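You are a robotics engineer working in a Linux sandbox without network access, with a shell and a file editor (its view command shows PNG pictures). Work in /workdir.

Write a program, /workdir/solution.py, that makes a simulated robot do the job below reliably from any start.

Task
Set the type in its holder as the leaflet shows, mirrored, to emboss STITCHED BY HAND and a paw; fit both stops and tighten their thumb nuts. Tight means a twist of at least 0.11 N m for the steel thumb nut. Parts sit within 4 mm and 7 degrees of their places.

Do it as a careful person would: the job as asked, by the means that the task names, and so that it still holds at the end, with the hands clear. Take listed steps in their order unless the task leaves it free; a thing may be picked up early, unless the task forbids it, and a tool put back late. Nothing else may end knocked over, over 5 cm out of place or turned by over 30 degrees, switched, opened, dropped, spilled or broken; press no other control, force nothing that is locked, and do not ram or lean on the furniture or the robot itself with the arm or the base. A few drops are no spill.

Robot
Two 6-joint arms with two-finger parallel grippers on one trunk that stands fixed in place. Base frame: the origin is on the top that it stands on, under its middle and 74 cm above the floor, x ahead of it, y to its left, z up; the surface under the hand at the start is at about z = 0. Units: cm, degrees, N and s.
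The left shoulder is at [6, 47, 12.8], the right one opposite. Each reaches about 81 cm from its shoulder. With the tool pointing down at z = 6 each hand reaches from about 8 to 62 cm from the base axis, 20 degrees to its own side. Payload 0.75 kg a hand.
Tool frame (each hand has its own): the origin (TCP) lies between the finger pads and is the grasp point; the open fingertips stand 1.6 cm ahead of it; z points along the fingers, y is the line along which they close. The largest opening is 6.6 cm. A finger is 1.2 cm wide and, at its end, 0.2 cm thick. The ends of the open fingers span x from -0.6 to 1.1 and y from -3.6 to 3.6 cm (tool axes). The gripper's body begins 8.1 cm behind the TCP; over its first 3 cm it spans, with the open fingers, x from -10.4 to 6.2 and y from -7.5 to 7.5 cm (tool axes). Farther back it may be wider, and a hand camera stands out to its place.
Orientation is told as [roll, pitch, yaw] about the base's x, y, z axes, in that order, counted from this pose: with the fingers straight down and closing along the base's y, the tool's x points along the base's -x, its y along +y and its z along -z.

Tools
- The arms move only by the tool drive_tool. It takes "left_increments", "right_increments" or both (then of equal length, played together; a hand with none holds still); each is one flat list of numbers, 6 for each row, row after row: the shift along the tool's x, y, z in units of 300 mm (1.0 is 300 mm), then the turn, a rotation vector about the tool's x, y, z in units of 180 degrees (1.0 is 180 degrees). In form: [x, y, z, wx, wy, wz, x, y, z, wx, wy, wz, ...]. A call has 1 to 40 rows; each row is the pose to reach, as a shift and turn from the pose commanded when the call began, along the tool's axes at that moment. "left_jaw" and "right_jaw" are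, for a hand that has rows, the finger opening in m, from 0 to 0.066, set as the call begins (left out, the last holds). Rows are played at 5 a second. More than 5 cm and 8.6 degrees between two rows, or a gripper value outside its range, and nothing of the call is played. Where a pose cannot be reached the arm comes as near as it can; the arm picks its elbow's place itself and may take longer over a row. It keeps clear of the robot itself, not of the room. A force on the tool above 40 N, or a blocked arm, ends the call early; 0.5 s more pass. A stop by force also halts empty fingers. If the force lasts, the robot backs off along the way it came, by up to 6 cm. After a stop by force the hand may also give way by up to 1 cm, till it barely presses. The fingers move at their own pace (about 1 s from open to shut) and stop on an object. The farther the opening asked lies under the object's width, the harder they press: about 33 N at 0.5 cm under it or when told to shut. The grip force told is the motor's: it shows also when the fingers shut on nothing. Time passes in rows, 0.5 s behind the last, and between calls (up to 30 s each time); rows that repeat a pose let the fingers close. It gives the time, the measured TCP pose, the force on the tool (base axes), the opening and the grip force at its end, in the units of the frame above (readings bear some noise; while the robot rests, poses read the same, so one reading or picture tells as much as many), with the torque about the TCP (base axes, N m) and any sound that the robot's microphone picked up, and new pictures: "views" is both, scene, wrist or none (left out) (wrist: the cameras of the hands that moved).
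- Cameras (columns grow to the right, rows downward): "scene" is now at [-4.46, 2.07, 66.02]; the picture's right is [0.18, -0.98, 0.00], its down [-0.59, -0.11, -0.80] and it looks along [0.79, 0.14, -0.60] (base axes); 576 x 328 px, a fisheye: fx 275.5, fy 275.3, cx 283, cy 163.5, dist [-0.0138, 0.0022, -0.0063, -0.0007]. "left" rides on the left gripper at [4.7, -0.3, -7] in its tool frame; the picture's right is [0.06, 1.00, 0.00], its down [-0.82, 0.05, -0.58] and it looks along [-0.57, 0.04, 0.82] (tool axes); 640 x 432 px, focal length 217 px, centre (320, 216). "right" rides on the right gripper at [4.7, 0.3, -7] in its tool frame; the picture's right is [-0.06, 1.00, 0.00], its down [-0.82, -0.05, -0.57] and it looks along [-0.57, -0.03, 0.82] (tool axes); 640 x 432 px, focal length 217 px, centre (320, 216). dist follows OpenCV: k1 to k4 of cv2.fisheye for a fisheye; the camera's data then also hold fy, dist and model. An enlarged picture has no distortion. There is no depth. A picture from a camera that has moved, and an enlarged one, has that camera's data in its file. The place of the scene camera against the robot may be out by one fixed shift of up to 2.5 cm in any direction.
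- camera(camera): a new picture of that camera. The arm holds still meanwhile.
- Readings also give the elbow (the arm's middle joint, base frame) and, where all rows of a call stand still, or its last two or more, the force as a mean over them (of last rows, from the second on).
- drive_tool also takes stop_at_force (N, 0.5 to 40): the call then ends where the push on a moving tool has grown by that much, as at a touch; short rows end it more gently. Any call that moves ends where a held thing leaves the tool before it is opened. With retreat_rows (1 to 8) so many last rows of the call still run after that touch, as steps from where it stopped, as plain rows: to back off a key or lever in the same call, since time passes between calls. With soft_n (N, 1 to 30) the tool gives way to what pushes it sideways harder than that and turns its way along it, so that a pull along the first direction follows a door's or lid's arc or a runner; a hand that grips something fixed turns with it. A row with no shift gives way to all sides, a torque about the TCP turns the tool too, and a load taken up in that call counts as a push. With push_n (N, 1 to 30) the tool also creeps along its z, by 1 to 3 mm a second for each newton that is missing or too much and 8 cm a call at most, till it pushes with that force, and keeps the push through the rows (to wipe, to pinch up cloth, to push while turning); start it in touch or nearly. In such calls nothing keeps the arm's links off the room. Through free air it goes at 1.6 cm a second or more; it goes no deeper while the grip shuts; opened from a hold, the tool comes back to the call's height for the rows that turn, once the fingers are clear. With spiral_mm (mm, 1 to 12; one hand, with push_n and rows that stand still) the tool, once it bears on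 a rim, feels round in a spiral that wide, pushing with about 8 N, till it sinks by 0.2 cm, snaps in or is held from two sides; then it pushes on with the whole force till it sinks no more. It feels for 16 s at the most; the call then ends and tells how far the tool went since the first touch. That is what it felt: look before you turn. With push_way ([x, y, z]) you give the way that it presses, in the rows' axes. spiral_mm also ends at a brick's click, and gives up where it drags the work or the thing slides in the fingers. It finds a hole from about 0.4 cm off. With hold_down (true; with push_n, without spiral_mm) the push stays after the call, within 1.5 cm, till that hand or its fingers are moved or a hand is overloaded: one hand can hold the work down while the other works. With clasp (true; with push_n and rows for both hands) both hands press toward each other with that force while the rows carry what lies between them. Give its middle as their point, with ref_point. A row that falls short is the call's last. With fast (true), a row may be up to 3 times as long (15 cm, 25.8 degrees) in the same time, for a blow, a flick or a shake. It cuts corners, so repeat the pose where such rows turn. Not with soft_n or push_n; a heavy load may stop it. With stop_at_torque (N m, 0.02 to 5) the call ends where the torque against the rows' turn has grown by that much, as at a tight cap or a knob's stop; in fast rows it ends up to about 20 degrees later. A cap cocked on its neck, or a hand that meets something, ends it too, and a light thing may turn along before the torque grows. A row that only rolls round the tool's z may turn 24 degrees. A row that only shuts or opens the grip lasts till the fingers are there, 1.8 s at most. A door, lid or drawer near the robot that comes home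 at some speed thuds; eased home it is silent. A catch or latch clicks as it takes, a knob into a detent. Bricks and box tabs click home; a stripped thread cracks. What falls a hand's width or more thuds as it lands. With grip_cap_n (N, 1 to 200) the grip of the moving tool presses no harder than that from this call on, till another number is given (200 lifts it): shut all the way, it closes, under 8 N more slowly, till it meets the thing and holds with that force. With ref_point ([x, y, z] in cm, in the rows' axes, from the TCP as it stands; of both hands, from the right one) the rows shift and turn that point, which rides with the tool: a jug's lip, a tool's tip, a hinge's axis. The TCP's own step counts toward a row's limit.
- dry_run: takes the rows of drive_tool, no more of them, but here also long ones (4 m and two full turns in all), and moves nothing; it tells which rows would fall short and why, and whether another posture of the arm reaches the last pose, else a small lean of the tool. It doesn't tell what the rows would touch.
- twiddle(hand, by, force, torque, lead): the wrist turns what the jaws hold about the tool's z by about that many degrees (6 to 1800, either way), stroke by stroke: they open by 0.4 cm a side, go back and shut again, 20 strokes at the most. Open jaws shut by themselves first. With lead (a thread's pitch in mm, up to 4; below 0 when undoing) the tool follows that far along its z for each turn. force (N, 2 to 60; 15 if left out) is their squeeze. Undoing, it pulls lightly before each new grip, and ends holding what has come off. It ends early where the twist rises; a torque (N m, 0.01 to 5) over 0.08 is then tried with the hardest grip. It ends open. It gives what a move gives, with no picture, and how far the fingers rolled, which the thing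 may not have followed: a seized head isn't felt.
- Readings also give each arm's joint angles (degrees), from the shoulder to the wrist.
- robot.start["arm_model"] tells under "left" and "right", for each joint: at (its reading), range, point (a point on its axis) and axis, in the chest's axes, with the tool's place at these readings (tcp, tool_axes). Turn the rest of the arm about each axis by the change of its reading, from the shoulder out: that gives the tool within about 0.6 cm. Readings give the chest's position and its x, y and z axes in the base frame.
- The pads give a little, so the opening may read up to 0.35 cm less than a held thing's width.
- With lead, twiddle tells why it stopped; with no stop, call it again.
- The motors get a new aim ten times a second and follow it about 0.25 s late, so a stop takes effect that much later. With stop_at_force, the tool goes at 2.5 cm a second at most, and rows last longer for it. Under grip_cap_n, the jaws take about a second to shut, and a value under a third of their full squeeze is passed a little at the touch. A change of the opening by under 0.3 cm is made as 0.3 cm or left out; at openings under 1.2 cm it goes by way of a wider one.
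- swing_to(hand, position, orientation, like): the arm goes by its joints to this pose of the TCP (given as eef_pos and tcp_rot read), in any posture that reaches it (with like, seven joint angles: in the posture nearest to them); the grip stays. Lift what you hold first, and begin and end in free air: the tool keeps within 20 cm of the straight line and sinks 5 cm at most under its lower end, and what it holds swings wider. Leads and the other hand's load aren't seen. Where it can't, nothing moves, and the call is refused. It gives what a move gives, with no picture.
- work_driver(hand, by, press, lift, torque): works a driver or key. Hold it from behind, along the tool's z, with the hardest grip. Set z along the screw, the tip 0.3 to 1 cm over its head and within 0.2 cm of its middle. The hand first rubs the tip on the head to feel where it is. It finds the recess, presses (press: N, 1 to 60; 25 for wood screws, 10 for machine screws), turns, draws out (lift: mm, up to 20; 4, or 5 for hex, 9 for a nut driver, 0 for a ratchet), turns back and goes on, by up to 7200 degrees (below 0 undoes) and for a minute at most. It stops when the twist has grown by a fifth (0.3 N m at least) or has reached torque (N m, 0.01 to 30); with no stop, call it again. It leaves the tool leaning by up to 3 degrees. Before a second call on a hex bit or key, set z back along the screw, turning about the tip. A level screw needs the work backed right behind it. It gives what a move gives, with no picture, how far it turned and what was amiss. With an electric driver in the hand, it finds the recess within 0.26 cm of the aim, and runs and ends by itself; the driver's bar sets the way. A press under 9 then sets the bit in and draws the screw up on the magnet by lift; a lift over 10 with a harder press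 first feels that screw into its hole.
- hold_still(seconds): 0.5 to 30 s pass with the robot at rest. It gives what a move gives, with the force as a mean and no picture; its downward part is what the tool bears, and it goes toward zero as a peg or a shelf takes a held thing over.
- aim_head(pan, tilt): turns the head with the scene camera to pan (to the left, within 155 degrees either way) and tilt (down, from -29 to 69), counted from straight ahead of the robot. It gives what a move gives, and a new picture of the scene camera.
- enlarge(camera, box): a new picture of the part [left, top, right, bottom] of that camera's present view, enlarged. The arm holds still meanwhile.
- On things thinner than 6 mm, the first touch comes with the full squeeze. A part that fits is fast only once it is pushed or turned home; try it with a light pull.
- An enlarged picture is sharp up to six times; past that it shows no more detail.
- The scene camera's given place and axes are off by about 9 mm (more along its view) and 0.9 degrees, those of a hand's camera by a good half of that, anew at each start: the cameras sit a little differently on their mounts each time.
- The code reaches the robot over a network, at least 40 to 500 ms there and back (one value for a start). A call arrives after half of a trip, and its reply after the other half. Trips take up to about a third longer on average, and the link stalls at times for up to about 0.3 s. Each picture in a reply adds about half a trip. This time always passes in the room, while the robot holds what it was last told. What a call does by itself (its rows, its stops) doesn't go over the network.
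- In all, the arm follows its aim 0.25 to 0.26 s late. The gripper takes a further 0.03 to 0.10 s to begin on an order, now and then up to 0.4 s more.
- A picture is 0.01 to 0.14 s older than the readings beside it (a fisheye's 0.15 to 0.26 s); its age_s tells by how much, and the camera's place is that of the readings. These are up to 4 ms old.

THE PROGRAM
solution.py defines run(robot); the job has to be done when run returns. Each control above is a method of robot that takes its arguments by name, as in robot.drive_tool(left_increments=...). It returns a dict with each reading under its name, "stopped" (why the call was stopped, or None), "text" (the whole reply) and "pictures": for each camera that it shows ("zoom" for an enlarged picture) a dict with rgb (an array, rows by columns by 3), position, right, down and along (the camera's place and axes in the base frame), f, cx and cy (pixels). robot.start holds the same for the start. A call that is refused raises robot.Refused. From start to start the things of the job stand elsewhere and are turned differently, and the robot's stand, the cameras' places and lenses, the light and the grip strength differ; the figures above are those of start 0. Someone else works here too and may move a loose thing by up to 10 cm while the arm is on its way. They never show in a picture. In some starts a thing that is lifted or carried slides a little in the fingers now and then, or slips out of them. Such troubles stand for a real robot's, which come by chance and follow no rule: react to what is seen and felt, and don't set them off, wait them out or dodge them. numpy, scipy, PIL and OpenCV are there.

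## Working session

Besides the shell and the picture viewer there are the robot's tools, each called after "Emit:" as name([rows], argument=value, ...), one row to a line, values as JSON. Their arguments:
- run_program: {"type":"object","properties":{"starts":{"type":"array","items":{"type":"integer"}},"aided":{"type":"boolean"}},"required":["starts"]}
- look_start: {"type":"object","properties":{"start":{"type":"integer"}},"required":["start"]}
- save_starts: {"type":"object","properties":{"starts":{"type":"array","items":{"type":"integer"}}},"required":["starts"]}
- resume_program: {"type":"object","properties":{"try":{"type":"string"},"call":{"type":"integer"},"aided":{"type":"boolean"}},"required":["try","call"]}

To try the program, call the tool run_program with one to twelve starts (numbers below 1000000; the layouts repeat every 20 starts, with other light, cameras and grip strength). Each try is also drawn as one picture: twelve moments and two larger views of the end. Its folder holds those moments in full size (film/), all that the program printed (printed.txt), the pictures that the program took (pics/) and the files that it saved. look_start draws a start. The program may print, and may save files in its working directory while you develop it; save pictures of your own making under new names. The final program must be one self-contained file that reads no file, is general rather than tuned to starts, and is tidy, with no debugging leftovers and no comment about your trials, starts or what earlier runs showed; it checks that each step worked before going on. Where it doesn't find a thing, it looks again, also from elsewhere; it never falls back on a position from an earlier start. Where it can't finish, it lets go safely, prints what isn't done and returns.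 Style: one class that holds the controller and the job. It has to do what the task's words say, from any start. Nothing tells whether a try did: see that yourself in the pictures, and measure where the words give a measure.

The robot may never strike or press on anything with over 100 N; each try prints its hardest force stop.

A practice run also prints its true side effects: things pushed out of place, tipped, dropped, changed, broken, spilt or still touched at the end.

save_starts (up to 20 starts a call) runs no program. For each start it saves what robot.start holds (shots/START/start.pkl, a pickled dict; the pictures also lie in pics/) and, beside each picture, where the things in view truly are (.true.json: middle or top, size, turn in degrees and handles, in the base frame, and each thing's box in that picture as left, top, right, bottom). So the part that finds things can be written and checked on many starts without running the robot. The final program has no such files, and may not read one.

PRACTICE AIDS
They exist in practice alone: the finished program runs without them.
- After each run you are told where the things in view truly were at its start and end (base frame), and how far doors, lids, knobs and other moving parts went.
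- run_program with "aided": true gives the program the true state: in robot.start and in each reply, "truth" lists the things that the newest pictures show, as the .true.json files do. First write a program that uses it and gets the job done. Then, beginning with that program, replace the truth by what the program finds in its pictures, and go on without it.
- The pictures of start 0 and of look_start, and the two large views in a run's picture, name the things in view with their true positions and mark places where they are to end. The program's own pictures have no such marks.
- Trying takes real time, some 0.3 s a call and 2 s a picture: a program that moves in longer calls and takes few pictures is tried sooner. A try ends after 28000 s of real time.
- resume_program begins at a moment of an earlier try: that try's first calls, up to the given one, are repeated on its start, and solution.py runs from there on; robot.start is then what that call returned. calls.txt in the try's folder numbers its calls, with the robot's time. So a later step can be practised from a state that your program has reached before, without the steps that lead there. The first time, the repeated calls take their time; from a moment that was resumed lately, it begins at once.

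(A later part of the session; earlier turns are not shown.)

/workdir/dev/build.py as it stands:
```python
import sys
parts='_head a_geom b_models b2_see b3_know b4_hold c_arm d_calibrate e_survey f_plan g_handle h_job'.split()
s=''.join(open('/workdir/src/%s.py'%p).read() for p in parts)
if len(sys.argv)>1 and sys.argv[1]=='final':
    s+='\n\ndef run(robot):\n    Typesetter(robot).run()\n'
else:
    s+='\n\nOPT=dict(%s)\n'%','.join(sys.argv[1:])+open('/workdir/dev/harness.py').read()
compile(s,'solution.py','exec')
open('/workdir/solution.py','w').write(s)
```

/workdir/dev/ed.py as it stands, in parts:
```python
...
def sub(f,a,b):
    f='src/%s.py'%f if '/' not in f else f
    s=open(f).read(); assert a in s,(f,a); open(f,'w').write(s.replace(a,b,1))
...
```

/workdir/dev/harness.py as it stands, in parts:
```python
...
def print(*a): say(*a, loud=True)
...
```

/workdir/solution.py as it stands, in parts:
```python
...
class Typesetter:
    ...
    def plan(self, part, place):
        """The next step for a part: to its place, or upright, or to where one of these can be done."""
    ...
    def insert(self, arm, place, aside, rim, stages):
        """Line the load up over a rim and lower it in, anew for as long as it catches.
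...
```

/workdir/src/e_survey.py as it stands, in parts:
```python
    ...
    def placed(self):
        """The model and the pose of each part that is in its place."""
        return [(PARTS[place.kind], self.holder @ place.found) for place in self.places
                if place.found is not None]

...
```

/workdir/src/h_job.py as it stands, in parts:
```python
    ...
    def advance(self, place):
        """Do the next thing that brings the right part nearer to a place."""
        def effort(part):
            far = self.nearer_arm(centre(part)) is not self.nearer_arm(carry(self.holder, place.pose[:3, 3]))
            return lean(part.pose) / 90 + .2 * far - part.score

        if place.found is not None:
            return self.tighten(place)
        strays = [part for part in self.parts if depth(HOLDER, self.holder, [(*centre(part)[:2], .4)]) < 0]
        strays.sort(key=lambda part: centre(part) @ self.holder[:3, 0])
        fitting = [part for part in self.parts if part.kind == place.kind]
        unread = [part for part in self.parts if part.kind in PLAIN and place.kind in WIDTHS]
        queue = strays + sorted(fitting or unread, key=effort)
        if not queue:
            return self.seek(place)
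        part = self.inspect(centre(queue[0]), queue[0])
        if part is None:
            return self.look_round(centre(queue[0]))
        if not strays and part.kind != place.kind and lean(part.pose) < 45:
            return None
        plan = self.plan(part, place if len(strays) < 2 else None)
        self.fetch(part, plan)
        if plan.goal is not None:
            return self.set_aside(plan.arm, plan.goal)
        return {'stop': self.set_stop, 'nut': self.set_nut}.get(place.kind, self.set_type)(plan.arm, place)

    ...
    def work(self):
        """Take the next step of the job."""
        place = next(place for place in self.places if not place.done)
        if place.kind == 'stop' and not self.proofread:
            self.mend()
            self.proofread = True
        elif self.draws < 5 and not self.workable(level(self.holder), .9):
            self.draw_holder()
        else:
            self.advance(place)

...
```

```bash
cd /workdir && cat src/c_arm.py src/d_calibrate.py src/e_survey.py
```

```text
# ---------------------------------------------------------------- the robot at work

JOINTS = [0, 1, 3, 4, 5, 6]  # the readings of the six joints that move
CRUISE = 7.5                 # the height at which the hand travels
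WRIST, STRETCH = 20, 60.45   # from the tool to the wrist, and from there to the shoulder at the most
ROLL = 168                   # how far the hand rolls each way
TIGHT = .11                  # N m
# Points on an arm's own side of the bench from which its camera looks for parts.
STATIONS = ((30.5, 38), (43, 38), (42, 16), (30.5, 16))
FURTHER_STATIONS = ((17, 10), (19, 28), (32, 47), (45, 45), (45, 27), (33, 27), (39, 6), (28, 6))


def raised(hand):
    """A pose of the hand lifted to where a load passes over all the parts."""
    return shift(z=max(CRUISE - hand[2, 3], 0)) @ hand


class Typesetter:
    """The controller of both arms, what their cameras have seen, and the job."""

    def __init__(self, robot):
        self.robot = robot
        self.arms = [self.make_arm('left', 1), self.make_arm('right', -1)]
        self.take(robot.start)
        self.busy = self.arms[0]
        self.holder, self.places, self.proofread = None, layout(), False
        self.sightings, self.furniture, self.parts, self.leads = [], [], [], []
        self.failed_grips, self.draws, self.setbacks = [], 0, 0
        self.random = np.random.default_rng(0)

    # ------------------------------------------------------------ kinematics

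    def make_arm(self, name, side):
        start = self.robot.start
        spec, picture = start['arm_model'][name], start['pictures'][name]
        chest = np.array(start['chest position'])
        axes = np.array(spec['axis'])[JOINTS]
        camera = Rotation.from_matrix(np.c_[picture['right'], picture['down'], picture['along']])
        return Record(
            name=name, side=side, rest=np.array(spec['at'])[JOINTS],
            limits=np.array(spec['range'])[JOINTS].T,
            points=np.array(spec['point'])[JOINTS] + chest,
            axes=axes / np.linalg.norm(axes, axis=1)[:, None],
            tool=pose(Rotation.from_matrix(np.transpose(spec['tool_axes'])).as_matrix(),
                      spec['tcp'] + chest),
            lens=Record(f=picture['f'], centre=np.array([picture['cx'], picture['cy']]),
                        size=np.array(picture['rgb'].shape[1::-1])),
            mount=inverse(self.read_pose(start, name)) @ pose(camera.as_matrix(), picture['position']),
            sense=np.sign(axes[5] @ spec['tool_axes'][2]),
            zero=np.zeros(6), way=np.ones(6), bias=np.zeros(6), slack=np.ones(6),
            cast=np.zeros(2), aim=None, jaw=6.6, load=None)

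    @staticmethod
    def read_pose(reply, name):
        rot = Rotation.from_euler('xyz', reply[name + '_tcp_rot'], degrees=True).as_matrix()
        return pose(rot, reply[name + '_eef_pos']) @ DOWN

    @staticmethod
    def forward(arm, angles):
        """The tool's pose at these joint angles, and its motion for a degree of each joint."""
        chain, axes, points = np.eye(4), [], []
        for axis, point, angle in zip(arm.axes, arm.points, np.radians(angles - arm.rest)):
            axes.append(chain[:3, :3] @ axis)
            points.append(carry(chain, point))
            rot = cv2.Rodrigues(axis * angle)[0]
            chain = chain @ pose(rot, point - rot @ point)
        tool = chain @ arm.tool
        return tool, np.radians(np.c_[np.cross(axes, tool[:3, 3] - points), axes].T)

    def solve(self, arm, goal, angles):
        """Joint angles near the given ones that bring the tool to the goal, or None."""
        for _ in range(25):
            tool, motion = self.forward(arm, angles)
            miss = np.r_[goal[:3, 3] - tool[:3, 3], untwist(goal @ inverse(tool))[3:]]
            if np.abs(miss).max() < 2e-4:
                return angles
            step = np.linalg.lstsq(motion, miss, rcond=1e-9)[0]
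            angles = angles + step * min(1, 20 / np.abs(step).max())
        return None

    def posture(self, arm, goal, margin=0.):
        """The elbow-up joint angles for a pose, or None; a margin of 1 keeps well inside the arm's range."""
        wrist = carry(goal, (0, 0, -WRIST)) - arm.points[1]
        if not 14 + margin < np.linalg.norm(wrist) < STRETCH - .6 * margin:
            return None
        waist = -arm.side * np.degrees(np.arctan2(wrist[1], wrist[0]))
        roll = waist + arm.side * heading(goal @ DOWN)
        angles = self.solve(arm, goal, np.array([waist, 10, 90, 0, 80, roll]))
        if angles is None:
            return None
        angles[5] = (angles[5] - arm.zero[5] + 180) % 360 - 180 + arm.zero[5]
        room = np.minimum(angles - arm.zero - arm.limits[0], arm.limits[1] - angles + arm.zero)
        return angles if min(*room, angles[4] - 7) > 1 + 7 * margin else None

    @staticmethod
    def above(arm, hand):
        """The raised pose of a hand, drawn in as far as the arm's length needs."""
        wrist = carry(raised(hand), (0, 0, -WRIST)) - arm.points[1]
        share = np.sqrt(max((STRETCH - .1) ** 2 - wrist[2] ** 2, 0)) / np.hypot(*wrist[:2])
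        return shift(*wrist[:2] * min(share - 1, 0)) @ raised(hand)

    def nearer_arm(self, point):
        return min(self.arms, key=lambda arm: distance(arm.points[1], point))

    def take(self, reply):
        """Note where a reply says that the arms are."""
        for arm in self.arms:
            rounded = np.array(reply[arm.name + '_joint angles'])[JOINTS]
            exact = self.solve(arm, self.read_pose(reply, arm.name), rounded)
            arm.read = exact if exact is not None and np.abs(exact - rounded).max() < .5 else rounded
            arm.gap = reply[arm.name + '_finger_gap']
            arm.twist = -self.read_pose(reply, arm.name)[:3, 2] @ reply[arm.name + '_wrist_torque']
        return reply

    def tool(self, arm):
        return self.forward(arm, arm.read + arm.zero)[0]

    # ------------------------------------------------------------ motion

    def lag(self, arm, angles):
        """How far each joint rests from its command: sag under gravity, and friction's dead band."""
        tool = self.forward(arm, angles)[0]
        out = np.linalg.norm((carry(tool, (0, 0, -15)) - arm.points[1])[:2])
        sag = np.array([0, .029 * out, .3, 0, 0, 0])
        band = np.array([.18, .3 + .018 * out, .48, .2, .32, .2])
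        return sag + arm.bias - arm.way * band * arm.slack

    def swing(self, arm, angles):
        """Go through free air by an absolute command, after which the commanded pose is known."""
        aim = angles - arm.zero
        goal = self.forward(arm, aim)[0] @ DOWN
        self.take(self.robot.swing_to(
            hand=arm.name, position=goal[:3, 3].tolist(), like=np.insert(aim, 2, 0).tolist(),
            orientation=Rotation.from_matrix(goal[:3, :3]).as_euler('xyz', degrees=True).tolist()))
        arm.aim, arm.bias = aim, np.zeros(6)

    def line(self, arm, angles, goal, pace):
        """Joint angles, row by row, that ease the tool along a straight line to the goal."""
        end = self.posture(arm, goal)
        if end is None:
            raise RuntimeError('a pose is out of reach')
        start = self.forward(arm, angles)[0]
        length = max(np.linalg.norm(goal[:3, 3] - start[:3, 3]) / pace,
                     np.abs(end - angles).max() / (2 * pace + 2))
        count = int(np.ceil(length + min(length, 1)))
        steps = np.minimum(np.minimum(np.arange(count) + 1, count - np.arange(count)), 2)
        path = []
        for part in np.cumsum(steps)[:-1] / steps.sum():
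            guess = angles + part * (end - angles)
            between = self.forward(arm, guess)[0]
            between[:3, 3] = start[:3, 3] + part * (goal[:3, 3] - start[:3, 3])
            exact = self.solve(arm, between, guess)
            path.append(guess if exact is None else exact)
        return path + [end]

    def move(self, arm, *goals, pace=3.8, jaw=None, touching=False):
        """Lead the tool through these poses, commanding each joint across its dead band."""
        first = last = arm.read + arm.zero
        path = [first]
        for goal in goals:
            path += self.line(arm, path[-1], goal, pace)
        aims = [arm.aim]
        for angles in path[1:]:
            turning = np.abs(angles - last) > .04
            arm.way = np.where(turning, np.sign(angles - last), arm.way)
            last = np.where(turning, angles, last)
            aim = angles - arm.zero - self.lag(arm, angles)
            row = untwist(inverse(self.forward(arm, aims[-1])[0]) @ self.forward(arm, aim)[0])
            pieces = int(max(np.linalg.norm(row[:3]) / 4.8, np.linalg.norm(row[3:]) / .145)) + 1
            aims += list(np.linspace(aims[-1], aim, pieces + 1)[1:])
        self.play(arm, aims[1:], jaw)
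        if not touching:
            miss = np.clip(arm.read + arm.zero - path[-1], -.6, .6) * (np.abs(path[-1] - first) > .25)
            arm.bias += .3 * miss
            arm.slack = np.clip(arm.slack - .1 * miss * arm.way, .5, 2.5)

    def settle(self, arm, goal, within):
        """Move to a pose again for as long as the hand rests farther from it than this; return its miss."""
        for _ in range(4):
            miss = (self.tool(arm) - goal)[:3, 3]
            if (abs(miss) < within).all():
                break
            self.move(arm, goal, touching=miss[2] > .5)
        return (self.tool(arm) - goal)[:3, 3]

    def play(self, arm, aims, jaw=None):
        """Send joint commands as rows of the tool; after a stop the command is only roughly known."""
        if jaw is not None:
            arm.jaw = jaw
        for k in range(0, len(aims), 40):
            origin = inverse(self.forward(arm, arm.aim)[0])
            rows = [untwist(origin @ self.forward(arm, aim)[0]) / np.repeat([30, np.pi], 3)
                    for aim in aims[k:k + 40]]
            reply = self.take(self.robot.drive_tool(**{
                arm.name + '_increments': np.ravel(rows).tolist(), arm.name + '_jaw': arm.jaw / 100}))
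            arm.aim = aims[k:k + 40][-1]
            if reply['stopped'] or np.abs(arm.aim - arm.read)[:5].max() > 12:
                arm.aim = arm.read.copy()
                raise RuntimeError(reply['stopped'] or 'the %s arm does not follow' % arm.name)

    def set_jaw(self, arm, opening):
        self.play(arm, [arm.aim], opening)

    # ------------------------------------------------------------ pictures

    def camera(self, arm):
        return self.tool(arm) @ arm.mount

    def picture(self, arm, middle=None, zoom=1.):
        """A picture of the hand's camera, enlarged round a pixel if one is given."""
        if middle is None or zoom < 1.15:
            taken = self.robot.camera(camera=arm.name)['pictures'][arm.name]
        else:
            half = arm.lens.size / 2 / min(zoom, 6)
            middle = np.clip(middle, half, arm.lens.size - half)
            taken = self.robot.enlarge(
                camera=arm.name, box=[int(round(v)) for v in (*(middle - half), *(middle + half))])
            taken = taken['pictures']['zoom']
        return Record(rgb=taken['rgb'], f=taken['f'], centre=np.array([taken['cx'], taken['cy']]),
                      camera=self.camera(arm), cast=arm.cast, blurred={})

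    def close_up(self, arm, point, span):
        """A picture that shows about `span` cm round a point."""
        local = carry(inverse(self.camera(arm)), point)
        pixels = span * arm.lens.f * np.linalg.norm(local) / local[2] ** 2
        return self.picture(arm, project(arm.lens, local), arm.lens.size[1] / pixels)

    def overlook(self, arm, point, height, yaw=0., back=0.):
        """A reachable tool pose whose camera sees the point from this height, clear of the fingers."""
        inward = (arm.points[1] - point) * [1, 1, 0]
        inward /= np.linalg.norm(inward)
        for extra, aside in product((*range(0, 30, 3), -5, -10), (0, 60, -60)):
            eye = point + [0, 0, height] + (back + extra) * inward
            hand = turn('z', yaw + aside) @ DOWN
            ray, want = hand[:3, :3] @ [-.17, 0, .985], (point - eye) / np.linalg.norm(point - eye)
            hand = twist(np.r_[0, 0, 0, np.cross(ray, want)]) @ hand
            hand[:3, 3] = eye - hand[:3, :3] @ arm.mount[:3, 3]
            if self.posture(arm, hand, .5) is not None and self.clearance(hand, 6.6) > 1:
                return hand
        raise RuntimeError('there is no way to look at %s' % np.round(point))

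    def roll(self, arm, degrees):
        """Turn the hand clockwise about its own axis, as far as the wrist allows; return the twist read."""
        end = np.r_[arm.aim[:5], np.clip(arm.aim[5] + arm.sense * degrees, -ROLL, ROLL)]
        count = int(abs(end - arm.aim)[5] / 23) + 1
        self.play(arm, list(np.linspace(arm.aim, end, count + 1)[1:]))
        return arm.twist

    def slacken(self, arm, sinking=0.):
        """Command the middle of each joint's dead band, or for a sinking hand the edge of the shoulder's."""
        arm.way = np.array([0, sinking, 0, 0, 0, 0])
        self.play(arm, [arm.read - self.lag(arm, arm.read + arm.zero)])

    def regain(self, arm):
        """Rise from wherever a stop has left the hand, and command it absolutely again."""
        for _ in range(3):
            with suppress(RuntimeError, self.robot.Refused):
                self.move(arm, self.above(arm, shift(z=.5) @ self.tool(arm)), pace=2, touching=True)
                break
        self.swing(arm, arm.read + arm.zero - self.lag(arm, arm.read + arm.zero))

    # ------------------------------------------------------------ calibration

    def calibrate_mount(self, arm):
        """Find where the camera truly sits on the hand from the outlines of the fingers."""
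        lever = np.eye(6)
        lever[:3, :3] = lever[3:, 3:] = arm.mount[:3, :3]
        lever[:3, 3:] = np.cross(arm.mount[:3, 3], arm.mount[:3, :3].T).T
        looseness = lever @ np.diag([.5, .5, .7, .01, .01, .01]) ** 2 @ lever.T
        looks = []
        for jaw, zoom, reach in ((6.6, 1, .8), (6.6, 2, .3), (4.2, 3, .2), (2.2, 3, .2), (3.2, 2, .1)):
            if jaw != arm.jaw:
                self.set_jaw(arm, jaw)
                self.take(self.robot.hold_still(seconds=.5))
            view = self.picture(arm, arm.lens.centre, zoom)
            if zoom == 1:
                arm.cast = colour_cast(view.rgb[:len(view.rgb) // 2])
            view.camera, view.rgb = np.eye(4), np.minimum(view.rgb, 110)
            looks.append((view, finger_model(arm.gap), reach))
        for offset in [np.zeros(3), *np.random.default_rng(0).normal(0, (.4, .4, .7), (40, 3))]:
            hand, prior, covers = shift(*offset) @ inverse(arm.mount), looseness, []
            for view, fingers, reach in looks:
                found = fit(view, fingers, hand, prior, reach=reach, tries=60)
                hand, prior, covers = found.pose, 1.5 * found.cov, covers + [found.cover]
            if np.mean(covers) > .75:
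                arm.mount = inverse(hand)
                return
        raise RuntimeError('the %s camera does not make out its fingers' % arm.name)

    def spot_holder(self, arm):
        """Find the holder anywhere in front of the robot, and which way round it lies."""
        x, y = self.random.normal((29, 4 * arm.side), 1)
        self.travel(arm, shift(x, y, 21) @ turn('y', -8) @ DOWN, 6.6)
        evidence = chart([self.picture(arm)], 1.2, lambda red, blue: np.sign(blue + .1))
        evidence[:, int((47 - BENCH[0] + BENCH_HALF[0]) * CHART_SCALE):] = 0
        guess = best_rectangle(evidence, (19, 9.4), range(0, 180, 5))
        guesses = [guess @ turn('z', yaw) @ shift(x) for yaw in (0, 180) for x in (-1.2, 0, 1.2)]
        if self.holder is not None:
            guesses.append(self.holder)
        found = search(self.close_up(arm, guess[:3, 3], 29), self.lettered(), guesses,
                       spread(1., 1., 3, 4), self.in_hand(arm), 1.5, 150)
        if found.cover < .35:
            raise RuntimeError('the holder is not to be seen')
        self.holder = level(found.pose)

    def sight(self, sighting, doubt):
        """Measure the holder in a kept picture, starting from the present calibration."""
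        arm, view = sighting.arm, sighting.view
        hand = self.forward(arm, sighting.read + arm.zero)[0]
        view.camera = hand @ arm.mount
        found = search(view, HOLDER, [self.holder @ shift(doubt * x) for x in (-1.2, 0, 1.2)],
                       doubt ** 2 * spread(1., 1., 3, 4), [(finger_model(6.6), hand)], 1.5 * doubt, 100)
        sighting.seen = inverse(view.camera) @ found.pose
        error = 4 * found.cov + spread(.06, .06, .12, .12)
        sighting.weight = np.linalg.cholesky(np.linalg.inv(error)).T * (found.cover > .4)

    def adjust_zeros(self):
        """Find the joints' zero errors that best explain all sightings of the holder."""
        def misses(x):
            zeros, holder = {'left': x[:6], 'right': x[6:12]}, shift(*x[12:14]) @ turn('z', x[14])
            out = [x[:12] / np.tile([1.2, .6, .6, 2.5, 1.5, 2.5], 2)]
            for s in self.sightings:
                camera = self.forward(s.arm, s.read + zeros[s.arm.name])[0] @ s.arm.mount
                out.append(s.weight @ untwist(inverse(camera @ s.seen) @ holder))
            return np.concatenate(out)

        x = np.r_[self.arms[0].zero, self.arms[1].zero, self.holder[:2, 3], heading(self.holder)]
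        result = least_squares(misses, x, loss='soft_l1', f_scale=2, max_nfev=15)
        self.arms[0].zero, self.arms[1].zero = result.x[:6], result.x[6:12]
        self.holder = shift(*result.x[12:14]) @ turn('z', result.x[14])

    def calibrate_joints(self, arm):
        """Look at the holder from all round to learn by how much the joints' readings are off."""
        views = ((26, 0, 0), (18, -60, 0), (18, 60, 0), (17, 0, 14), (30, 40, 18), (17, -40, 9))
        sightings = []
        for (height, yaw, back), doubt in zip(views, (1, 1, .7, .4, .4, .4)):
            self.move(arm, self.overlook(arm, self.holder[:3, 3] + [0, 0, 1], height, yaw, back))
            sightings.append(Record(arm=arm, read=arm.read, view=self.close_up(arm, self.holder[:3, 3], 21)))
            self.sight(sightings[-1], doubt)
            self.sightings.append(sightings[-1])
            self.adjust_zeros()
        for doubt in (.4, .25):
            for sighting in sightings:
                self.sight(sighting, doubt)
            self.adjust_zeros()

    # ------------------------------------------------------------ what stands where

    def placed(self):
        """The model and the pose of each part that is in its place."""
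        return [(PARTS[place.kind], self.holder @ place.found) for place in self.places
                if place.found is not None]

    def pieces(self, but=None):
        """The model and the pose of each part, loose or in its place."""
        return [(PARTS[part.kind], part.pose) for part in self.parts if part is not but] + self.placed()

    def nuts(self):
        return [(shape, where) for shape, where in self.pieces() if shape is PARTS['nut']]

    def lettered(self):
        """The holder's model with the outlines of the letters that are set in it."""
        return model(HOLDER.bodies, [(carry(place.pose, line), 1) for place in self.places
                                     if place.done and place.kind in GLYPHS for line in glyph(place.kind)])

    def fixtures(self):
        return [(TRUNK, np.eye(4)), (HOLDER, self.holder)] + self.furniture

    def in_hand(self, arm):
        """What hides things from a hand's camera: the fingers and their load."""
        hand = self.tool(arm)
        held = [(PARTS[arm.load.kind], hand @ inverse(arm.load.grip))] if arm.load else []
        return [(finger_model(arm.gap), hand)] + held

    def covers(self, arm, point):
        """What may hide some of a part that lies at a point."""
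        others = [(shape, where) for shape, where in self.pieces()
                  if distance(carry(where, shape.middle), point) > .8]
        return self.in_hand(arm) + around(others + self.fixtures()[1:], point, 4)

    def ground(self, point):
        """The height of the top under a point: that of a board or the holder's bed, or of the mat."""
        return BOARD_TOP * any(depth(shape, where, [(*point[:2], .4)]) < .1
                               for shape, where in self.fixtures() if shape is BOARD or shape is HOLDER)

    def map_furniture(self, views):
        """Find the leaflet's stand and the two boards in the survey's pictures."""
        evidence = chart(views, 0, lambda red, blue: 1. * (blue > -.1) - (red < -.09))
        evidence[:, :int((45 - BENCH[0] + BENCH_HALF[0]) * CHART_SCALE)] = -1
        self.furniture = [(LEAFLET, best_rectangle(evidence, (3, 42), np.arange(-10, 10, .5)) @ shift(-1.5))]
        evidence = chart(views, BOARD_TOP,
                         lambda red, blue: 1. * (red > 0) * (blue < -.12) - (red < -.08) * (blue < 0))
        for side in (1, -1):
            half = evidence * (side * (np.arange(len(evidence)) - len(evidence) / 2) > 0)[:, None]
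            board = best_rectangle(half, (27, 25), range(-20, 21))
            for view in views:
                if side * view.camera[1, 3] > 0 and view.camera[0, 3] > board[0, 3]:
                    board = level(fit(view, BOARD, board, spread(.3, .01, .01, .5), reach=.5).pose)
            self.furniture.append((BOARD, board))

    def examine(self, arm, point):
        """Recognise what lies loose at a point, if the camera has the whole of it in sight."""
        view, covers = self.close_up(arm, point, 7), self.covers(arm, point)
        part = recognise(view, point, list({self.ground(near) for near in ring(*point, .7, 6)}), covers)
        if part is None or part.score < .6 or any(separation(PARTS[part.kind], part.pose, *other) < -.5
                                                  for other in around(self.placed(), point, 3)):
            return None
        corners = carry(part.pose, PARTS[part.kind].corners)
        pixels = outline(view, corners)
        into = inverse(covers[0][1])
        if (pixels < 0).any() or (pixels > view.rgb.shape[1::-1]).any() or hidden(
                carry(into, corners), carry(into, view.camera[:3, 3]), covers[0][0].hulls).mean() > .1:
            return None
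        return part

    def scan(self, arm, view, near=(30, 0), reach=80):
        """Note the parts in a picture that are not known yet; return the points where something else lies."""
        mask, scale, leads = metal(view), view.f / view.camera[2, 3], []
        doubtful = [part.pose for part in self.parts if part.score < .8]
        strike_out(mask, view, [(shape, where) for shape, where in self.fixtures()[1:] + self.pieces()
                                if shape is not BOARD and not any(where is other for other in doubtful)]
                   + self.in_hand(arm), .4 * scale)
        mask = cv2.morphologyEx(mask, cv2.MORPH_OPEN, np.ones((int(.2 * scale) + 1,) * 2))
        x, y, _ = on_plane(view, np.indices(mask.shape)[::-1].reshape(2, -1).T, 1.4).T
        inside = ((2 < x) & (x < 60) & (abs(y) < 56) & (distance((x, y), near) < reach)).reshape(mask.shape)
        for _ in range(30):
            density = cv2.GaussianBlur(mask.astype(np.float32), (0, 0), .5 * scale)
            _, most, _, pixel = cv2.minMaxLoc(density * inside)
            if most < .25:
                break
            cv2.circle(mask, pixel, int(scale), 0, -1)
            point = on_plane(view, pixel, 1.4)[0]
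            part = self.examine(arm, point) if depth(TRUNK, np.eye(4), [point]) > 3 else False
            if part:
                blank(mask, view, carry(part.pose, PARTS[part.kind].corners), .4 * scale)
                rivals = [other for other in self.parts if distance(centre(other), centre(part)) < 1.2]
                self.note(max(rivals + [part], key=lambda one: one.score))
            elif part is None and all(distance(point, other) > 2 for other in leads):
                leads.append(point)
        return leads

    def note(self, part):
        """Keep a part in mind instead of whatever was thought to lie there; a nut keeps its way up."""
        for other in [other for other in self.parts if distance(centre(other), centre(part)) < 1.2]:
            if part.kind == other.kind == 'nut' and part.pose[:3, 2] @ other.pose[:3, 2] < -.5:
                part.pose = part.pose @ spun('nut', 'x', 180)
            self.forget(other)
        self.parts.append(part)

    def forget(self, part):
        self.parts = [other for other in self.parts if other is not part]
```

```bash
cd /workdir && cat src/f_plan.py; head -c 22000 src/g_handle.py
```

```text
    # ------------------------------------------------------------ planning

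    def clearance(self, hand, gap, but=None):
        """How far the gripper stays from the bench and from what stands on it."""
        gripper = gripper_model(round(gap, 1))
        near = around(self.fixtures() + self.pieces(but), hand[:, 3], 20)
        return min(carry(hand, gripper.corners)[:, 2].min(),
                   *(separation(gripper, hand, shape, where) for shape, where in near))

    def reaches(self, arm, hand):
        """Whether an arm can come down to a pose from the height at which it travels."""
        return all(self.posture(arm, where, 1) is not None for where in (raised(hand), hand))

    def pick_up(self, arm, part, where, grip):
        """How an arm would take a part with this grip, and the room that it has; None if it cannot reach."""
        hand, width = where @ grip, girth(part.kind, grip)
        tried = any((abs(untwist(inverse(hand) @ other)) < np.repeat([.6, .15], 3)).all()
                    for other in self.failed_grips)
        if tried or hand[2, 2] > -.6 or not self.reaches(arm, hand):
            return None
        for play in (.6, .4, .25):
            room = min(self.clearance(hand, width + 2 * play, part), .6 * play)
            if room > .5 * play:
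                break
        return Record(arm=arm, pose=where, grip=grip, opening=width + 2 * play, room=room, goal=None)

    def plan_setting(self, part, place):
        """The best way to take a part straight to its place, or None."""
        if place is None or part.kind != place.kind or lean(part.pose) > 35:
            return None
        options = []
        for arm in self.arms:
            for rank, grip in enumerate(setting_grips(part.kind)):
                goal = self.holder @ place.pose @ grip
                gap = girth(part.kind, grip) + .4
                if not self.reaches(arm, goal) or self.clearance(goal, gap, part) < .1:
                    continue
                for plan in (self.pick_up(arm, part, part.pose @ twin, grip) for twin in twins(part.kind)):
                    if plan and plan.room > .14:
                        roll = abs(self.posture(arm, goal)[5] - self.posture(arm, plan.pose @ grip)[5])
                        away = distance(goal[:, 3], arm.points[1]) + distance(plan.pose[:, 3], arm.points[1])
                        merit = plan.room - roll / 4000 - away / 500 - .05 * rank
                        options.append((merit + self.random.normal(0, .015), plan))
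                if part.kind == 'nut':
                    break
        return max(options, key=lambda option: option[0])[1] if options else None

    def free_spots(self, part):
        """Points on the mat and the boards with room round them, the roomiest first."""
        taken = np.vstack([centre(other) for other in self.parts if other is not part]
                          + [carry(self.holder, box(np.linspace(-9, 9, 7), (-4, 0, 4), (0,)))])
        spots = []
        for x, y in product(range(14, 42, 2), range(-34, 35, 2)):
            heights = {self.ground(point) for point in ring(x, y, 0, 3.5, 6)}
            room = np.linalg.norm(taken[:, :2] - (x, y), axis=1).min()
            out = distance((x, y), self.nearer_arm((x, y)).points[1])
            if len(heights) == 1 and room > 4.5 and out > 25:
                spots.append((min(room, 11) - distance((x, y), centre(part)) / 30, (x, y, heights.pop())))
        return [point for _, point in sorted(spots, reverse=True)]

    def put_down(self, arm, part, grip, rest, spots, useful=lambda where: True):
        """A pose at one of the spots in which an arm can set down a part so held, or None."""
        hand, gap = rest @ grip, girth(part.kind, grip) + 1.2
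        lowest = carry(hand, gripper_model(2.).corners)[:, 2].min()
        if hand[2, 2] > -.6 or abs(hand[2, 1]) > .3 or lowest < .1:
            return None
        for spot in [spot for spot in spots if distance(spot, arm.points[1]) < 55][:12:3]:
            goals = [shift(*spot) @ turn('z', yaw) @ rest for yaw in range(0, 360, 30)]
            for goal in sorted(goals, key=lambda goal: (goal @ grip)[0, 0]):
                hand = goal @ grip
                if self.reaches(arm, hand) and self.clearance(hand, gap, part) > .1 and useful(goal):
                    return goal
        return None

    def plan_shift(self, part, spots, rests, least, useful=lambda where: True):
        """A way to set a part down elsewhere in one of these resting poses, with this much room, or None."""
        arms = sorted(self.arms, key=lambda arm: distance(arm.points[1], centre(part)))
        failures = 0
        for grip, arm in product(other_grips(part), arms):
            fitting = [rest for rest in rests if (rest @ grip)[2, 2] < -.6]
            plan = fitting and self.pick_up(arm, part, part.pose, grip)
            for rest in fitting if plan and plan.room >= least and failures < 12 else ():
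                plan.goal = self.put_down(arm, part, grip, rest, spots, useful)
                if plan.goal is not None:
                    return plan
                failures += 1
        return None

    def plan(self, part, place):
        """The next step for a part: to its place, or upright, or to where one of these can be done."""
        def promising(where):
            actual, part.pose = part.pose, where
            step = self.plan_shift(part, spots, better, max(least, .12)) or self.plan_setting(part, place)
            part.pose = actual
            return step is not None

        spots, now = self.free_spots(part), disorder(part.kind, part.pose)
        shared = [spot for spot in spots if all(distance(spot, arm.points[1]) < 55 for arm in self.arms)]
        better = [rest for rest in resting_poses(part.kind) if disorder(part.kind, rest) < now]
        alike = [rest for rest in resting_poses(part.kind) if disorder(part.kind, rest) == now]
        plan = (self.plan_setting(part, place) or self.plan_shift(part, spots, better, .3)
                or self.plan_shift(part, spots, better, .18))
        for least in (.3, .2, .1, 0, -.1, -.2):
            plan = (plan or self.plan_shift(part, spots if better else shared, alike, least, promising)
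                    or self.plan_shift(part, spots, better + alike, least))
        if not plan:
            self.failed_grips.clear()
            raise RuntimeError('the fingers cannot get at the %s' % part.kind)
        return plan

    # ------------------------------------------------------------ going and looking

    def park(self, arm):
        goal = shift(26, 38 * arm.side, 22) @ DOWN
        if distance(self.tool(arm)[:, 3], goal[:, 3]) > 3 or self.tool(arm)[2, 3] < 18:
            self.travel(arm, goal)

    def travel(self, arm, goal, jaw=None):
        """Go to a pose at a safe height, turning clear of the leaflet, the trunk and the other arm."""
        if arm is not self.busy:
            self.park(self.busy)
            self.busy = arm
        high = [self.above(arm, self.tool(arm)), self.above(arm, goal)]
        inner = [shift(np.clip(end[0, 3], 19, 41) - end[0, 3]) @ end for end in high]
        if np.linalg.norm(untwist(inverse(high[0]) @ high[1])[3:]) < .3:
            inner = []
        path = [self.tool(arm)]
        for step in [high[0], *inner, high[1]]:
            new = all(abs(step - end).max() > .2 for end in (path[-1], goal))
            if new and (step is high[0] or self.posture(arm, step) is not None):
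                path.append(step)
        self.move(arm, *path[1:], goal, jaw=jaw)

    def visit(self, point, height):
        """Bring the nearer arm's camera over a point, each time from a slightly different side."""
        arm = self.nearer_arm(point)
        self.travel(arm, self.overlook(arm, point, height, self.random.uniform(-20, 20), 2), 6.6)
        return arm

    def look_round(self, point):
        """Search the surroundings of a point for parts that have fallen or been moved."""
        point = np.r_[point[:2], 1]
        arm = self.visit(point, 27)
        self.leads += self.scan(arm, self.close_up(arm, point, 32), point, 16)

    def inspect(self, point, known=None):
        """Look at a point and its neighbours from near by; return the part that lies there, or None."""
        arm = self.visit(point, 15)
        part = self.examine(arm, point)
        if known is not None and (part is None or part.score < min(known.score, .8)):
            found = self.refit(arm, known, known.pose)
            if found.cover > (.45 if part is None else part.score):
                part = Record(**{**vars(known), 'pose': found.pose})
        if part is not None:
            self.note(part)
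        self.forget(known)
        self.scan(arm, self.close_up(arm, point, 22), point, 7)
        if part is None:
            return None
        part = min(self.parts, key=lambda other: distance(centre(other), centre(part)))
        if part.kind == 'space':
            find_foot(self.close_up(arm, centre(part), 4), part, self.covers(arm, centre(part)))
        elif part.kind in PLAIN:
            if known is not None and known.kind in GLYPHS:
                turns = [part.pose @ spun(part.kind, 'x', angle) for angle in range(0, 360, 90)]
                part.pose = max(turns, key=lambda where: where[:3, 2] @ known.pose[:3, 2])
            self.find_face(arm, part)
        part.pose = grounded(part)
        return part

    def search_holder(self):
        """Look over the holder from three sides for a stray nut, whose steel does not stand out there."""
        middle = carry(self.holder, (-3, 0, 2))
        for arm, back in ((self.nearer_arm(middle), 2), *product(self.arms, [12])):
            self.travel(arm, self.overlook(arm, middle, 16, self.random.uniform(-20, 20), back), 6.6)
            self.see_holder(arm)
            for point in carry(self.holder, box((STUD, -2, 2.5, 7), (2.2, -2.2), (2.4,))):
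                found = nut_by_edges(self.close_up(arm, point, 7), point, self.in_hand(arm) + self.nuts())
                if found is not None:
                    self.note(Record(kind='nut', pose=found.pose, rests=False, score=found.cover))
                    return

    def refit(self, arm, part, guess):
        """Measure anew the pose of a loose part that is known to within some mm."""
        return fit(self.close_up(arm, centre(part), 6), PARTS[part.kind], guess,
                   spread(.3, .2, 1 if part.rests else 4, 4, guess), self.covers(arm, centre(part)), .6, 60)

    def find_face(self, arm, part):
        """Look at a lying piece of type from its sides until its letter shows."""
        turns = [part.pose @ spun(part.kind, 'x', angle) for angle in (0, 180, 90, 270)]
        turns = [where for where in turns if lean(where) > 35]
        unseen = []
        for where in sorted(turns, key=lambda where: lean(where) > 125):
            yaw = np.degrees(np.arctan2(-where[1, 2], -where[0, 2]))
            hands = [shift(*centre(part)[:2], CRUISE) @ turn('z', yaw + aside) @ shift(-8) @ DOWN
                     for aside in (0, 20, -20)]
            hands = [hand for hand in hands if self.reaches(arm, hand) and self.clearance(hand, 6.6) > 1]
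            if lean(where) > 125 or not hands:
                unseen.append(where)
                continue
            self.travel(arm, hands[0])
            letter = read_side(self.close_up(arm, centre(part), 6), where, self.covers(arm, centre(part)))
            if letter is not None:
                part.kind, part.pose, part.score = letter.kind, letter.pose, letter.score
                return
        part.pose = unseen[0] if unseen else part.pose

    def see_load(self, arm):
        """Measure how the load sits in the fingers."""
        hand, load = self.tool(arm), arm.load
        shape, guess = PARTS[load.kind], hand @ inverse(load.grip)
        if not self.holds(arm):
            raise RuntimeError('the %s has slipped out of the fingers' % load.kind)
        view = self.close_up(arm, carry(guess, shape.middle), shape.size.max() + 2)
        lever = np.kron(np.eye(2), load.grip[:3, :3])
        lever[:3, 3:] = np.cross(carry(load.grip, (.25, 0, TIP)), load.grip[:3, :3].T).T
        covers = self.in_hand(arm)[:1] + around(self.pieces() + [(HOLDER, self.holder)], guess[:, 3], 4)
        for doubt in (1, 3):
            prior = lever @ np.diag([.2 * doubt, .05, .2 * doubt, .02, .06 * doubt, .01]) ** 2 @ lever.T
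            found = fit(view, shape, guess, prior, covers, .35 * doubt, 40 * doubt)
            if found.cover > .5:
                load.grip = inverse(found.pose) @ hand
                return
        raise RuntimeError('the %s is not to be seen in the fingers' % load.kind)

    def see_holder(self, arm):
        """Measure where the holder is for this arm in its present posture."""
        view, shape = self.picture(arm), self.lettered()
        covers = self.in_hand(arm) + around(self.pieces(), self.holder[:, 3], 12)
        for slides in ((0,), (0, -1.2, 1.2)):
            found = search(view, shape, [level(self.holder) @ shift(x) for x in slides],
                           spread(.25, .25, .8, 1), covers, .5, 60)
            if found.cover > .48:
                break
        if found.cover < .42:
            raise RuntimeError('the holder is not where it was')
        self.holder = found.pose

    def see_fitted(self, arm, place):
        """Measure how a part sits in the holder: its offset from its place, or None if it is not seen."""
        self.see_holder(arm)
        shape, guess, prior = PARTS[place.kind], place.pose, spread(.2, .1, 1.5, 2)
        if place.kind == 'nut':
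            guess, prior = shift(z=(place.found - guess)[2, 3]) @ guess, spread(.04, .3, 1, 1)
        point = carry(self.holder @ guess, shape.middle)
        view = self.close_up(arm, point, shape.size.max() + 5)
        found = fit(view, shape, self.holder @ guess, prior, self.covers(arm, point), .5, 60)
        if found.cover < .43 or place.kind in GLYPHS and not shows_letter(view, place.kind, found.pose):
            return None
        place.found = inverse(self.holder) @ found.pose
        return inverse(place.pose) @ place.found

    # ------------------------------------------------------------ handling

    @staticmethod
    def holds(arm):
        return arm.load is not None and arm.gap > girth(arm.load.kind, arm.load.grip) - .55

    def fetch(self, part, plan):
        """Take a part, aiming anew from just above it, and see how it sits in the fingers."""
        arm = plan.arm
        self.travel(arm, shift(z=3.2) @ plan.pose @ plan.grip, max(plan.opening, 4.2))
        found = self.refit(arm, part, plan.pose)
        self.forget(part)
        if found.cover < .45:
            raise RuntimeError('the %s is not where it was' % part.kind)
        hand = (level(found.pose, found.pose[2, 3]) if lean(plan.pose) < 4 else found.pose) @ plan.grip
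        self.failed_grips.append(hand)
        self.move(arm, shift(z=2.4) @ hand, jaw=plan.opening)
        self.move(arm, hand, pace=1.2)
        if self.settle(arm, hand, (.15, .15, .2))[2] > .5:
            raise RuntimeError('the fingers do not get down round the %s' % part.kind)
        self.set_jaw(arm, 0)
        if not -.55 < arm.gap - girth(part.kind, plan.grip) < .3:
            raise RuntimeError('the fingers did not close on the %s' % part.kind)
        self.failed_grips.pop()
        arm.load = Record(kind=part.kind, grip=plan.grip, origin=hand)
        self.move(arm, self.above(arm, hand), pace=2.5)
        self.see_load(arm)

    def let_go(self, arm):
        """Open the fingers a little and rise; return the pose in which the load was left."""
        hand = self.tool(arm)
        load, arm.load = arm.load, None
        self.set_jaw(arm, arm.gap + .9)
        self.move(arm, self.above(arm, hand), pace=2)
        return hand @ inverse(load.grip)

    def set_aside(self, arm, goal):
        """Set the load down on the bench."""
        kind = arm.load.kind
        self.travel(arm, shift(z=2.5) @ goal @ arm.load.grip)
        self.see_load(arm)
        self.move(arm, shift(z=.8) @ goal @ arm.load.grip, pace=1.5)
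        self.move(arm, goal @ arm.load.grip, pace=.5, touching=True)
        self.note(Record(kind=kind, pose=self.let_go(arm), rests=True, score=1.))

    def put_back(self, arm):
        """Return the load to where it was taken."""
        origin = arm.load.origin
        self.travel(arm, shift(z=1.2) @ origin)
        self.move(arm, shift(z=.1) @ origin, pace=.5, touching=True)
        self.let_go(arm)

    # ------------------------------------------------------------ setting type and stops

    def over(self, arm, place, *offset):
        """The pose of the hand that holds the load at this offset from its place."""
        return self.holder @ place.pose @ shift(*offset) @ arm.load.grip

    def gauge(self, arm, place):
        """Measure the load and the holder; return how far the load is from its place."""
        self.see_load(arm)
        self.see_holder(arm)
        return (inverse(self.holder @ place.pose) @ self.tool(arm) @ inverse(arm.load.grip))[:3, 3]

    def insert(self, arm, place, aside, rim, stages):
        """Line the load up over a rim and lower it in, anew for as long as it catches.

        Each stage is a height to aim for and a height that the load has to get below.
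        """
        def sinks(aim, limit):
            for lower in (0, .25):
                self.move(arm, self.over(arm, place, x, y, aim - lower), pace=.35, touching=True)
                off = self.gauge(arm, place)
                if not limit < off[2] < rim - .2:
                    break
            centred = np.hypot(*off[:2]) < (.4 if off[2] < limit - .12 else .18)
            return off[2] < limit and (centred or place.kind != 'nut')

        play = .25 if place.kind in WIDTHS else .06
        for attempt in range(6):
            x, y = self.random.normal((aside, 0), .02 * attempt)
            self.travel(arm, self.over(arm, place, x, y, rim + 2.8))
            for step, height in enumerate([1.8] + [.5] * 6):
                miss = self.gauge(arm, place) - (x, y, 0)
                if step > 1 and abs(miss[0]) < play and abs(miss[1]) < .06:
                    break
                self.move(arm, self.over(arm, place, x, y, rim + height), pace=1.2)
            if all(sinks(*stage) for stage in stages):
                return
            if lean(arm.load.grip @ DOWN) > 12:
                break
        raise RuntimeError('the %s does not go into its place' % place.kind)

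    def set_type(self, arm, place):
        """Lower a piece of type into its channel and slide it up to its neighbour."""
        self.insert(arm, place, -.45, RAIL_TOP - BED, [(.03, .38)])
        for beyond in (.08, .2, .35, .5):
            self.move(arm, self.over(arm, place, beyond, 0, .03), pace=.2, touching=True)
            if self.gauge(arm, place)[0] > -.12:
                break
        self.leave(arm, place)

    def set_stop(self, arm, place):
        """Thread a stop on its stud."""
        self.insert(arm, place, -.02, STUD_TOP - BED, [(1.35, 1.65), (.03, .4)])
        self.leave(arm, place)

    def leave(self, arm, place):
        """Let go of a part in its place and check that it stays there."""
        self.let_go(arm)
        place.found = place.pose
        if not self.seated(arm, place, .25):
            self.reopen(place)
            raise RuntimeError('the %s does not sit in its place' % place.kind)
        place.found, place.done = place.pose, True

    def seated(self, arm, place, gap):
        """Whether a part is seen in its place, with no more than this gap to its neighbour."""
        offset = self.see_fitted(arm, place)
        return (offset is not None and offset[0, 3] > -gap and abs(offset[:3, 3]).max() < .4
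                and lean(offset) < 6 and (place.kind == 'nut' or abs(heading(offset)) < 6))

    def reopen(self, place):
        """Count a part in the holder as loose again, and those that follow it in its row."""
        for other in self.places:
            x, y = (other.pose - place.pose)[:2, 3]
            if other.found is not None and x <= 0 and y == 0:
                where = self.holder @ other.found
                self.parts.append(Record(kind=other.kind, pose=where, rests=True, score=1.))
                other.found, other.done = None, False

    # ------------------------------------------------------------ the nuts

    def set_nut(self, arm, place):
        """Put a nut on its stud and give it a first turn."""
        grips = [twin @ arm.load.grip for twin in twins('nut')]
        postures = [self.posture(arm, self.holder @ place.pose @ grip, .8) for grip in grips]
        arm.load.grip = grips[np.argmin([np.inf if q is None else arm.sense * q[5] for q in postures])]
        self.insert(arm, place, 0, STUD_TOP - BED - STOP_TOP, [(.5, .81)])
        self.roll(arm, 2 * ROLL)
        place.found = inverse(self.holder) @ self.let_go(arm)

    def tighten(self, place):
        """Turn a started nut down stroke by stroke, until it sits and has taken a twist well over TIGHT."""
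        point = carry(self.holder, place.pose[:3, 3])
        arm = self.nearer_arm(point)
        hand = self.tool(arm)
        if arm is not self.busy or distance(hand[:, 3], point) > 1 or hand[2, 3] < CRUISE - 2:
            self.travel(arm, self.above(arm, shift(*point) @ DOWN), 3.2)
        self.roll(arm, -2 * ROLL)
        friction, slips, idle = np.mean([self.roll(arm, 3) for _ in range(16)]), 0, []
        for _ in range(16):
            height = self.grip_nut(arm, place)
            if len(idle) > 4 and max(idle[-5:]) - height < .2:
                return self.take_off(arm, place, height < .3)
            taken = self.stroke(arm, friction, carry(self.holder @ place.pose, (0, 0, TIP + .12))[2])
            resists = taken > .85 * TIGHT
            idle = [] if resists else idle + [height]
            if resists and height > .42:
                self.roll(arm, -2 * ROLL)
            elif resists:
                place.twist, slips = max(place.twist, taken), slips + 1
            place.done = place.twist > 1.35 * TIGHT or slips > (2 if place.twist > TIGHT else 4)
            self.slacken(arm)
            self.set_jaw(arm, 3.2)
            self.move(arm, shift(z=1.5) @ self.tool(arm), pace=2)
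            if place.done:
                return None
        raise RuntimeError('the nut does not get tight')

    def take_off(self, arm, place, inverted):
        """Lay aside a nut that spins without catching; one that slid down the stud is upside down."""
        part = Record(kind='nut', pose=self.holder @ place.found @ spun('nut', 'x', 180 * inverted))
        grip = inverse(part.pose) @ self.tool(arm)
        rest = resting_poses('nut')[-1 if inverted else 0]
        goal = self.put_down(arm, part, grip, rest, self.free_spots(part))
        if goal is None:
            raise RuntimeError('there is no room to lay the nut aside')
        arm.load, place.found = Record(kind='nut', grip=grip, origin=goal @ grip), None
        self.move(arm, self.above(arm, self.tool(arm)), pace=.8)
        self.set_aside(arm, goal)
        raise RuntimeError('the nut does not catch on its stud')

    def grip_nut(self, arm, place):
        """Wind the raised hand back and take the nut on its axis; return the nut's height over its seat."""
        self.roll(arm, -2 * ROLL)
        offset = self.see_fitted(arm, place)
        if offset is None:
            raise RuntimeError('the nut is not to be seen on its stud')
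        height = max(offset[2, 3], 0)
        hand = (shift(*carry(self.holder @ place.pose, (0, 0, height + .45 + TIP)))
                @ level(pose(self.tool(arm)[:3, :3]) @ DOWN) @ DOWN @ shift(-.2 if place.twist else -.05))
        self.move(arm, shift(z=1.5) @ hand, hand, pace=1.2, jaw=3.2)
        self.settle(arm, hand, (.08, .08, .15))
        self.set_jaw(arm, 0)
        if not 1.5 < arm.gap < 2.3:
            raise RuntimeError('the fingers did not close on the nut')
        self.slacken(arm, .9)
        return height

    def stroke(self, arm, friction, floor):
        """Turn the nut in steps, in small ones where it resists; return the most twist that it took."""
        gap, twists, most = arm.gap, [0., 0.], 0.
        while (arm.sense * arm.aim[5] < ROLL - 1 and len(twists) < 32 and arm.gap > gap - .07
               and self.tool(arm)[2, 3] > floor and most < 1.7 * TIGHT
               and np.count_nonzero(np.array(twists) > .6 * TIGHT) < 8):
            twists.append(self.roll(arm, 3 if max(twists[-3:]) > .6 * TIGHT else 22) - friction)
            most = max(most, np.mean(twists[-3:]))
        return most

    # ------------------------------------------------------------ keeping the holder within reach

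    def workable(self, holder, spare):
        """Whether the arms reach all open places with this much to spare, and have room to turn the nuts."""
        wrists = [carry(raised(holder @ place.pose @ setting_grips(place.kind)[0]), (0, 0, -WRIST))
                  for place in self.places if not place.done]
        sweep = np.vstack([carry(holder, ring(STUD, y, 13, 11.5)) for y, _ in ROWS])
        return depth(*self.furniture[0], sweep) > 0 and all(
            np.linalg.norm(wrist - self.nearer_arm(wrist).points[1]) < STRETCH - spare for wrist in wrists)

    def draw_holder(self):
        """Draw the holder a little nearer by its middle rail."""
        self.draws += 1
        others = self.furniture + [(PARTS[part.kind], part.pose) for part in self.parts]
        steps = sorted(product(np.arange(-6, 6.1, .5), np.arange(-6, 6.1, .5), (0, 6, -6, 12, -12)),
                       key=lambda step: np.linalg.norm(np.divide(step, (1, 1, 8))))
        goals = (shift(x, y) @ level(self.holder) @ turn('z', yaw) for x, y, yaw in steps)
        goal = next((goal for goal in goals if self.workable(goal, 1.5) and all(
            separation(HOLDER, goal, *other) > .4 for other in around(others, goal[:, 3], 11))), None)
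        grips = [shift(x, 0, BED + .25 + TIP) @ turn('z', yaw) @ DOWN
                 for x in (0, 2, -2, 4, 6, -3.8) for yaw in (0, 180)]
        for grip, arm in product(grips, self.arms) if goal is not None else ():
            if (self.reaches(arm, self.holder @ grip) and self.reaches(arm, goal @ grip)
                    and self.clearance(self.holder @ grip, 3.4) > .1):
                self.travel(arm, raised(self.holder @ grip), 3.6)
                self.see_holder(arm)
                self.move(arm, self.holder @ grip, pace=1.2)
                self.set_jaw(arm, 0)
                self.move(arm, goal @ grip, pace=.4, touching=True)
                self.holder = level(self.tool(arm) @ inverse(grip))
                self.slacken(arm)
                self.set_jaw(arm, 3.4)
                self.move(arm, self.above(arm, self.tool(arm)), pace=2)
                self.spot_holder(arm)
                return
```

```bash
cd /workdir && cp -r src src_bak10 && cp solution.py tmp/solution_026.py && python - <<'E'
import sys
sys.path.insert(0,'/workdir/dev')
from ed import sub
sub('h_job.py' if False else 'src/h_job.py', """        plan = self.plan(part, place if len(strays) < 2 else None)
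""", """        plan = self.plan(part, place if len(strays) < 2 else None)
        self.proofread = self.proofread and not strays
""")
sub('src/h_job.py', "if place.kind == 'stop' and not self.proofread:", "if place.kind in ('stop', 'nut') and not self.proofread:")
E
cat dev/ed.py; diff src_bak10/h_job.py src/h_job.py; python dev/build.py final; python -c "import solution; print('ok')"; awk 'length>110' solution.py | wc -l; wc -l solution.py; tail -8 solution.py; du -sh runs/* | tail -15; df -h /workdir | tail -1
```

```text
import os,re
os.chdir('/workdir')
def sub(f,a,b):
    f='src/%s.py'%f if '/' not in f else f
    s=open(f).read(); assert a in s,(f,a); open(f,'w').write(s.replace(a,b,1))
def put(f,text):
    """replace (or append) each def in text, by name"""
    f='src/%s.py'%f; s=open(f).read(); text=text.strip('\n')+'\n'
    ind=re.match(r' *',text).group(0)
    for chunk in re.split(r'\n+(?=%sdef )'%ind,text):
        name=re.match(r' *def (\w+)',chunk).group(1); chunk=chunk.rstrip('\n')+'\n'
        m=re.search(r'^%sdef %s\(.*\n(?:(?:%s .*)?\n)*'%(ind,name,ind),s,re.M)
        if m:
            old=m.group(0); tail=old[len(old.rstrip('\n'))+1:]
            s=s[:m.start()]+chunk+tail+s[m.end():]
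        else: s=s.rstrip('\n')+'\n'+('\n' if ind else '\n\n')+chunk
    open(f,'w').write(s)
def drop(f,name):
    f='src/%s.py'%f; s=open(f).read()
    m=re.search(r'^( *)def %s\(.*\n(?:(?:\1 .*)?\n)*'%name,s,re.M); assert m,name
    open(f,'w').write(s[:m.start()]+s[m.end():])
66a67
>         self.proofread = self.proofread and not strays
123c124
<         if place.kind == 'stop' and not self.proofread:
---
>         if place.kind in ('stop', 'nut') and not self.proofread:
ok
0
1892 solution.py
            self.persist(self.finish)
        undone = [place.kind for place in self.places
                  if not place.done or place.kind == 'nut' and place.twist < TIGHT]
        print('Not done: ' + ', '.join(undone) if undone else 'The type is set and both nuts are tight.')


def run(robot):
    Typesetter(robot).run()
37M	runs/025_start134
39M	runs/025_start136
38M	runs/025_start139
211M	runs/026_start1000
288M	runs/026_start1001
174M	runs/026_start1002
212M	runs/026_start1003
182M	runs/026_start1004
193M	runs/026_start1005
191M	runs/026_start1006
199M	runs/026_start1007
287M	runs/026_start1008
198M	runs/026_start1009
244M	runs/026_start1010
200M	runs/026_start1011
/dev/vda        252G  7.2G   74G   9% /
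```

```bash
cd /workdir && rm -rf runs/026_*/pics
```

```text
(no output)
```

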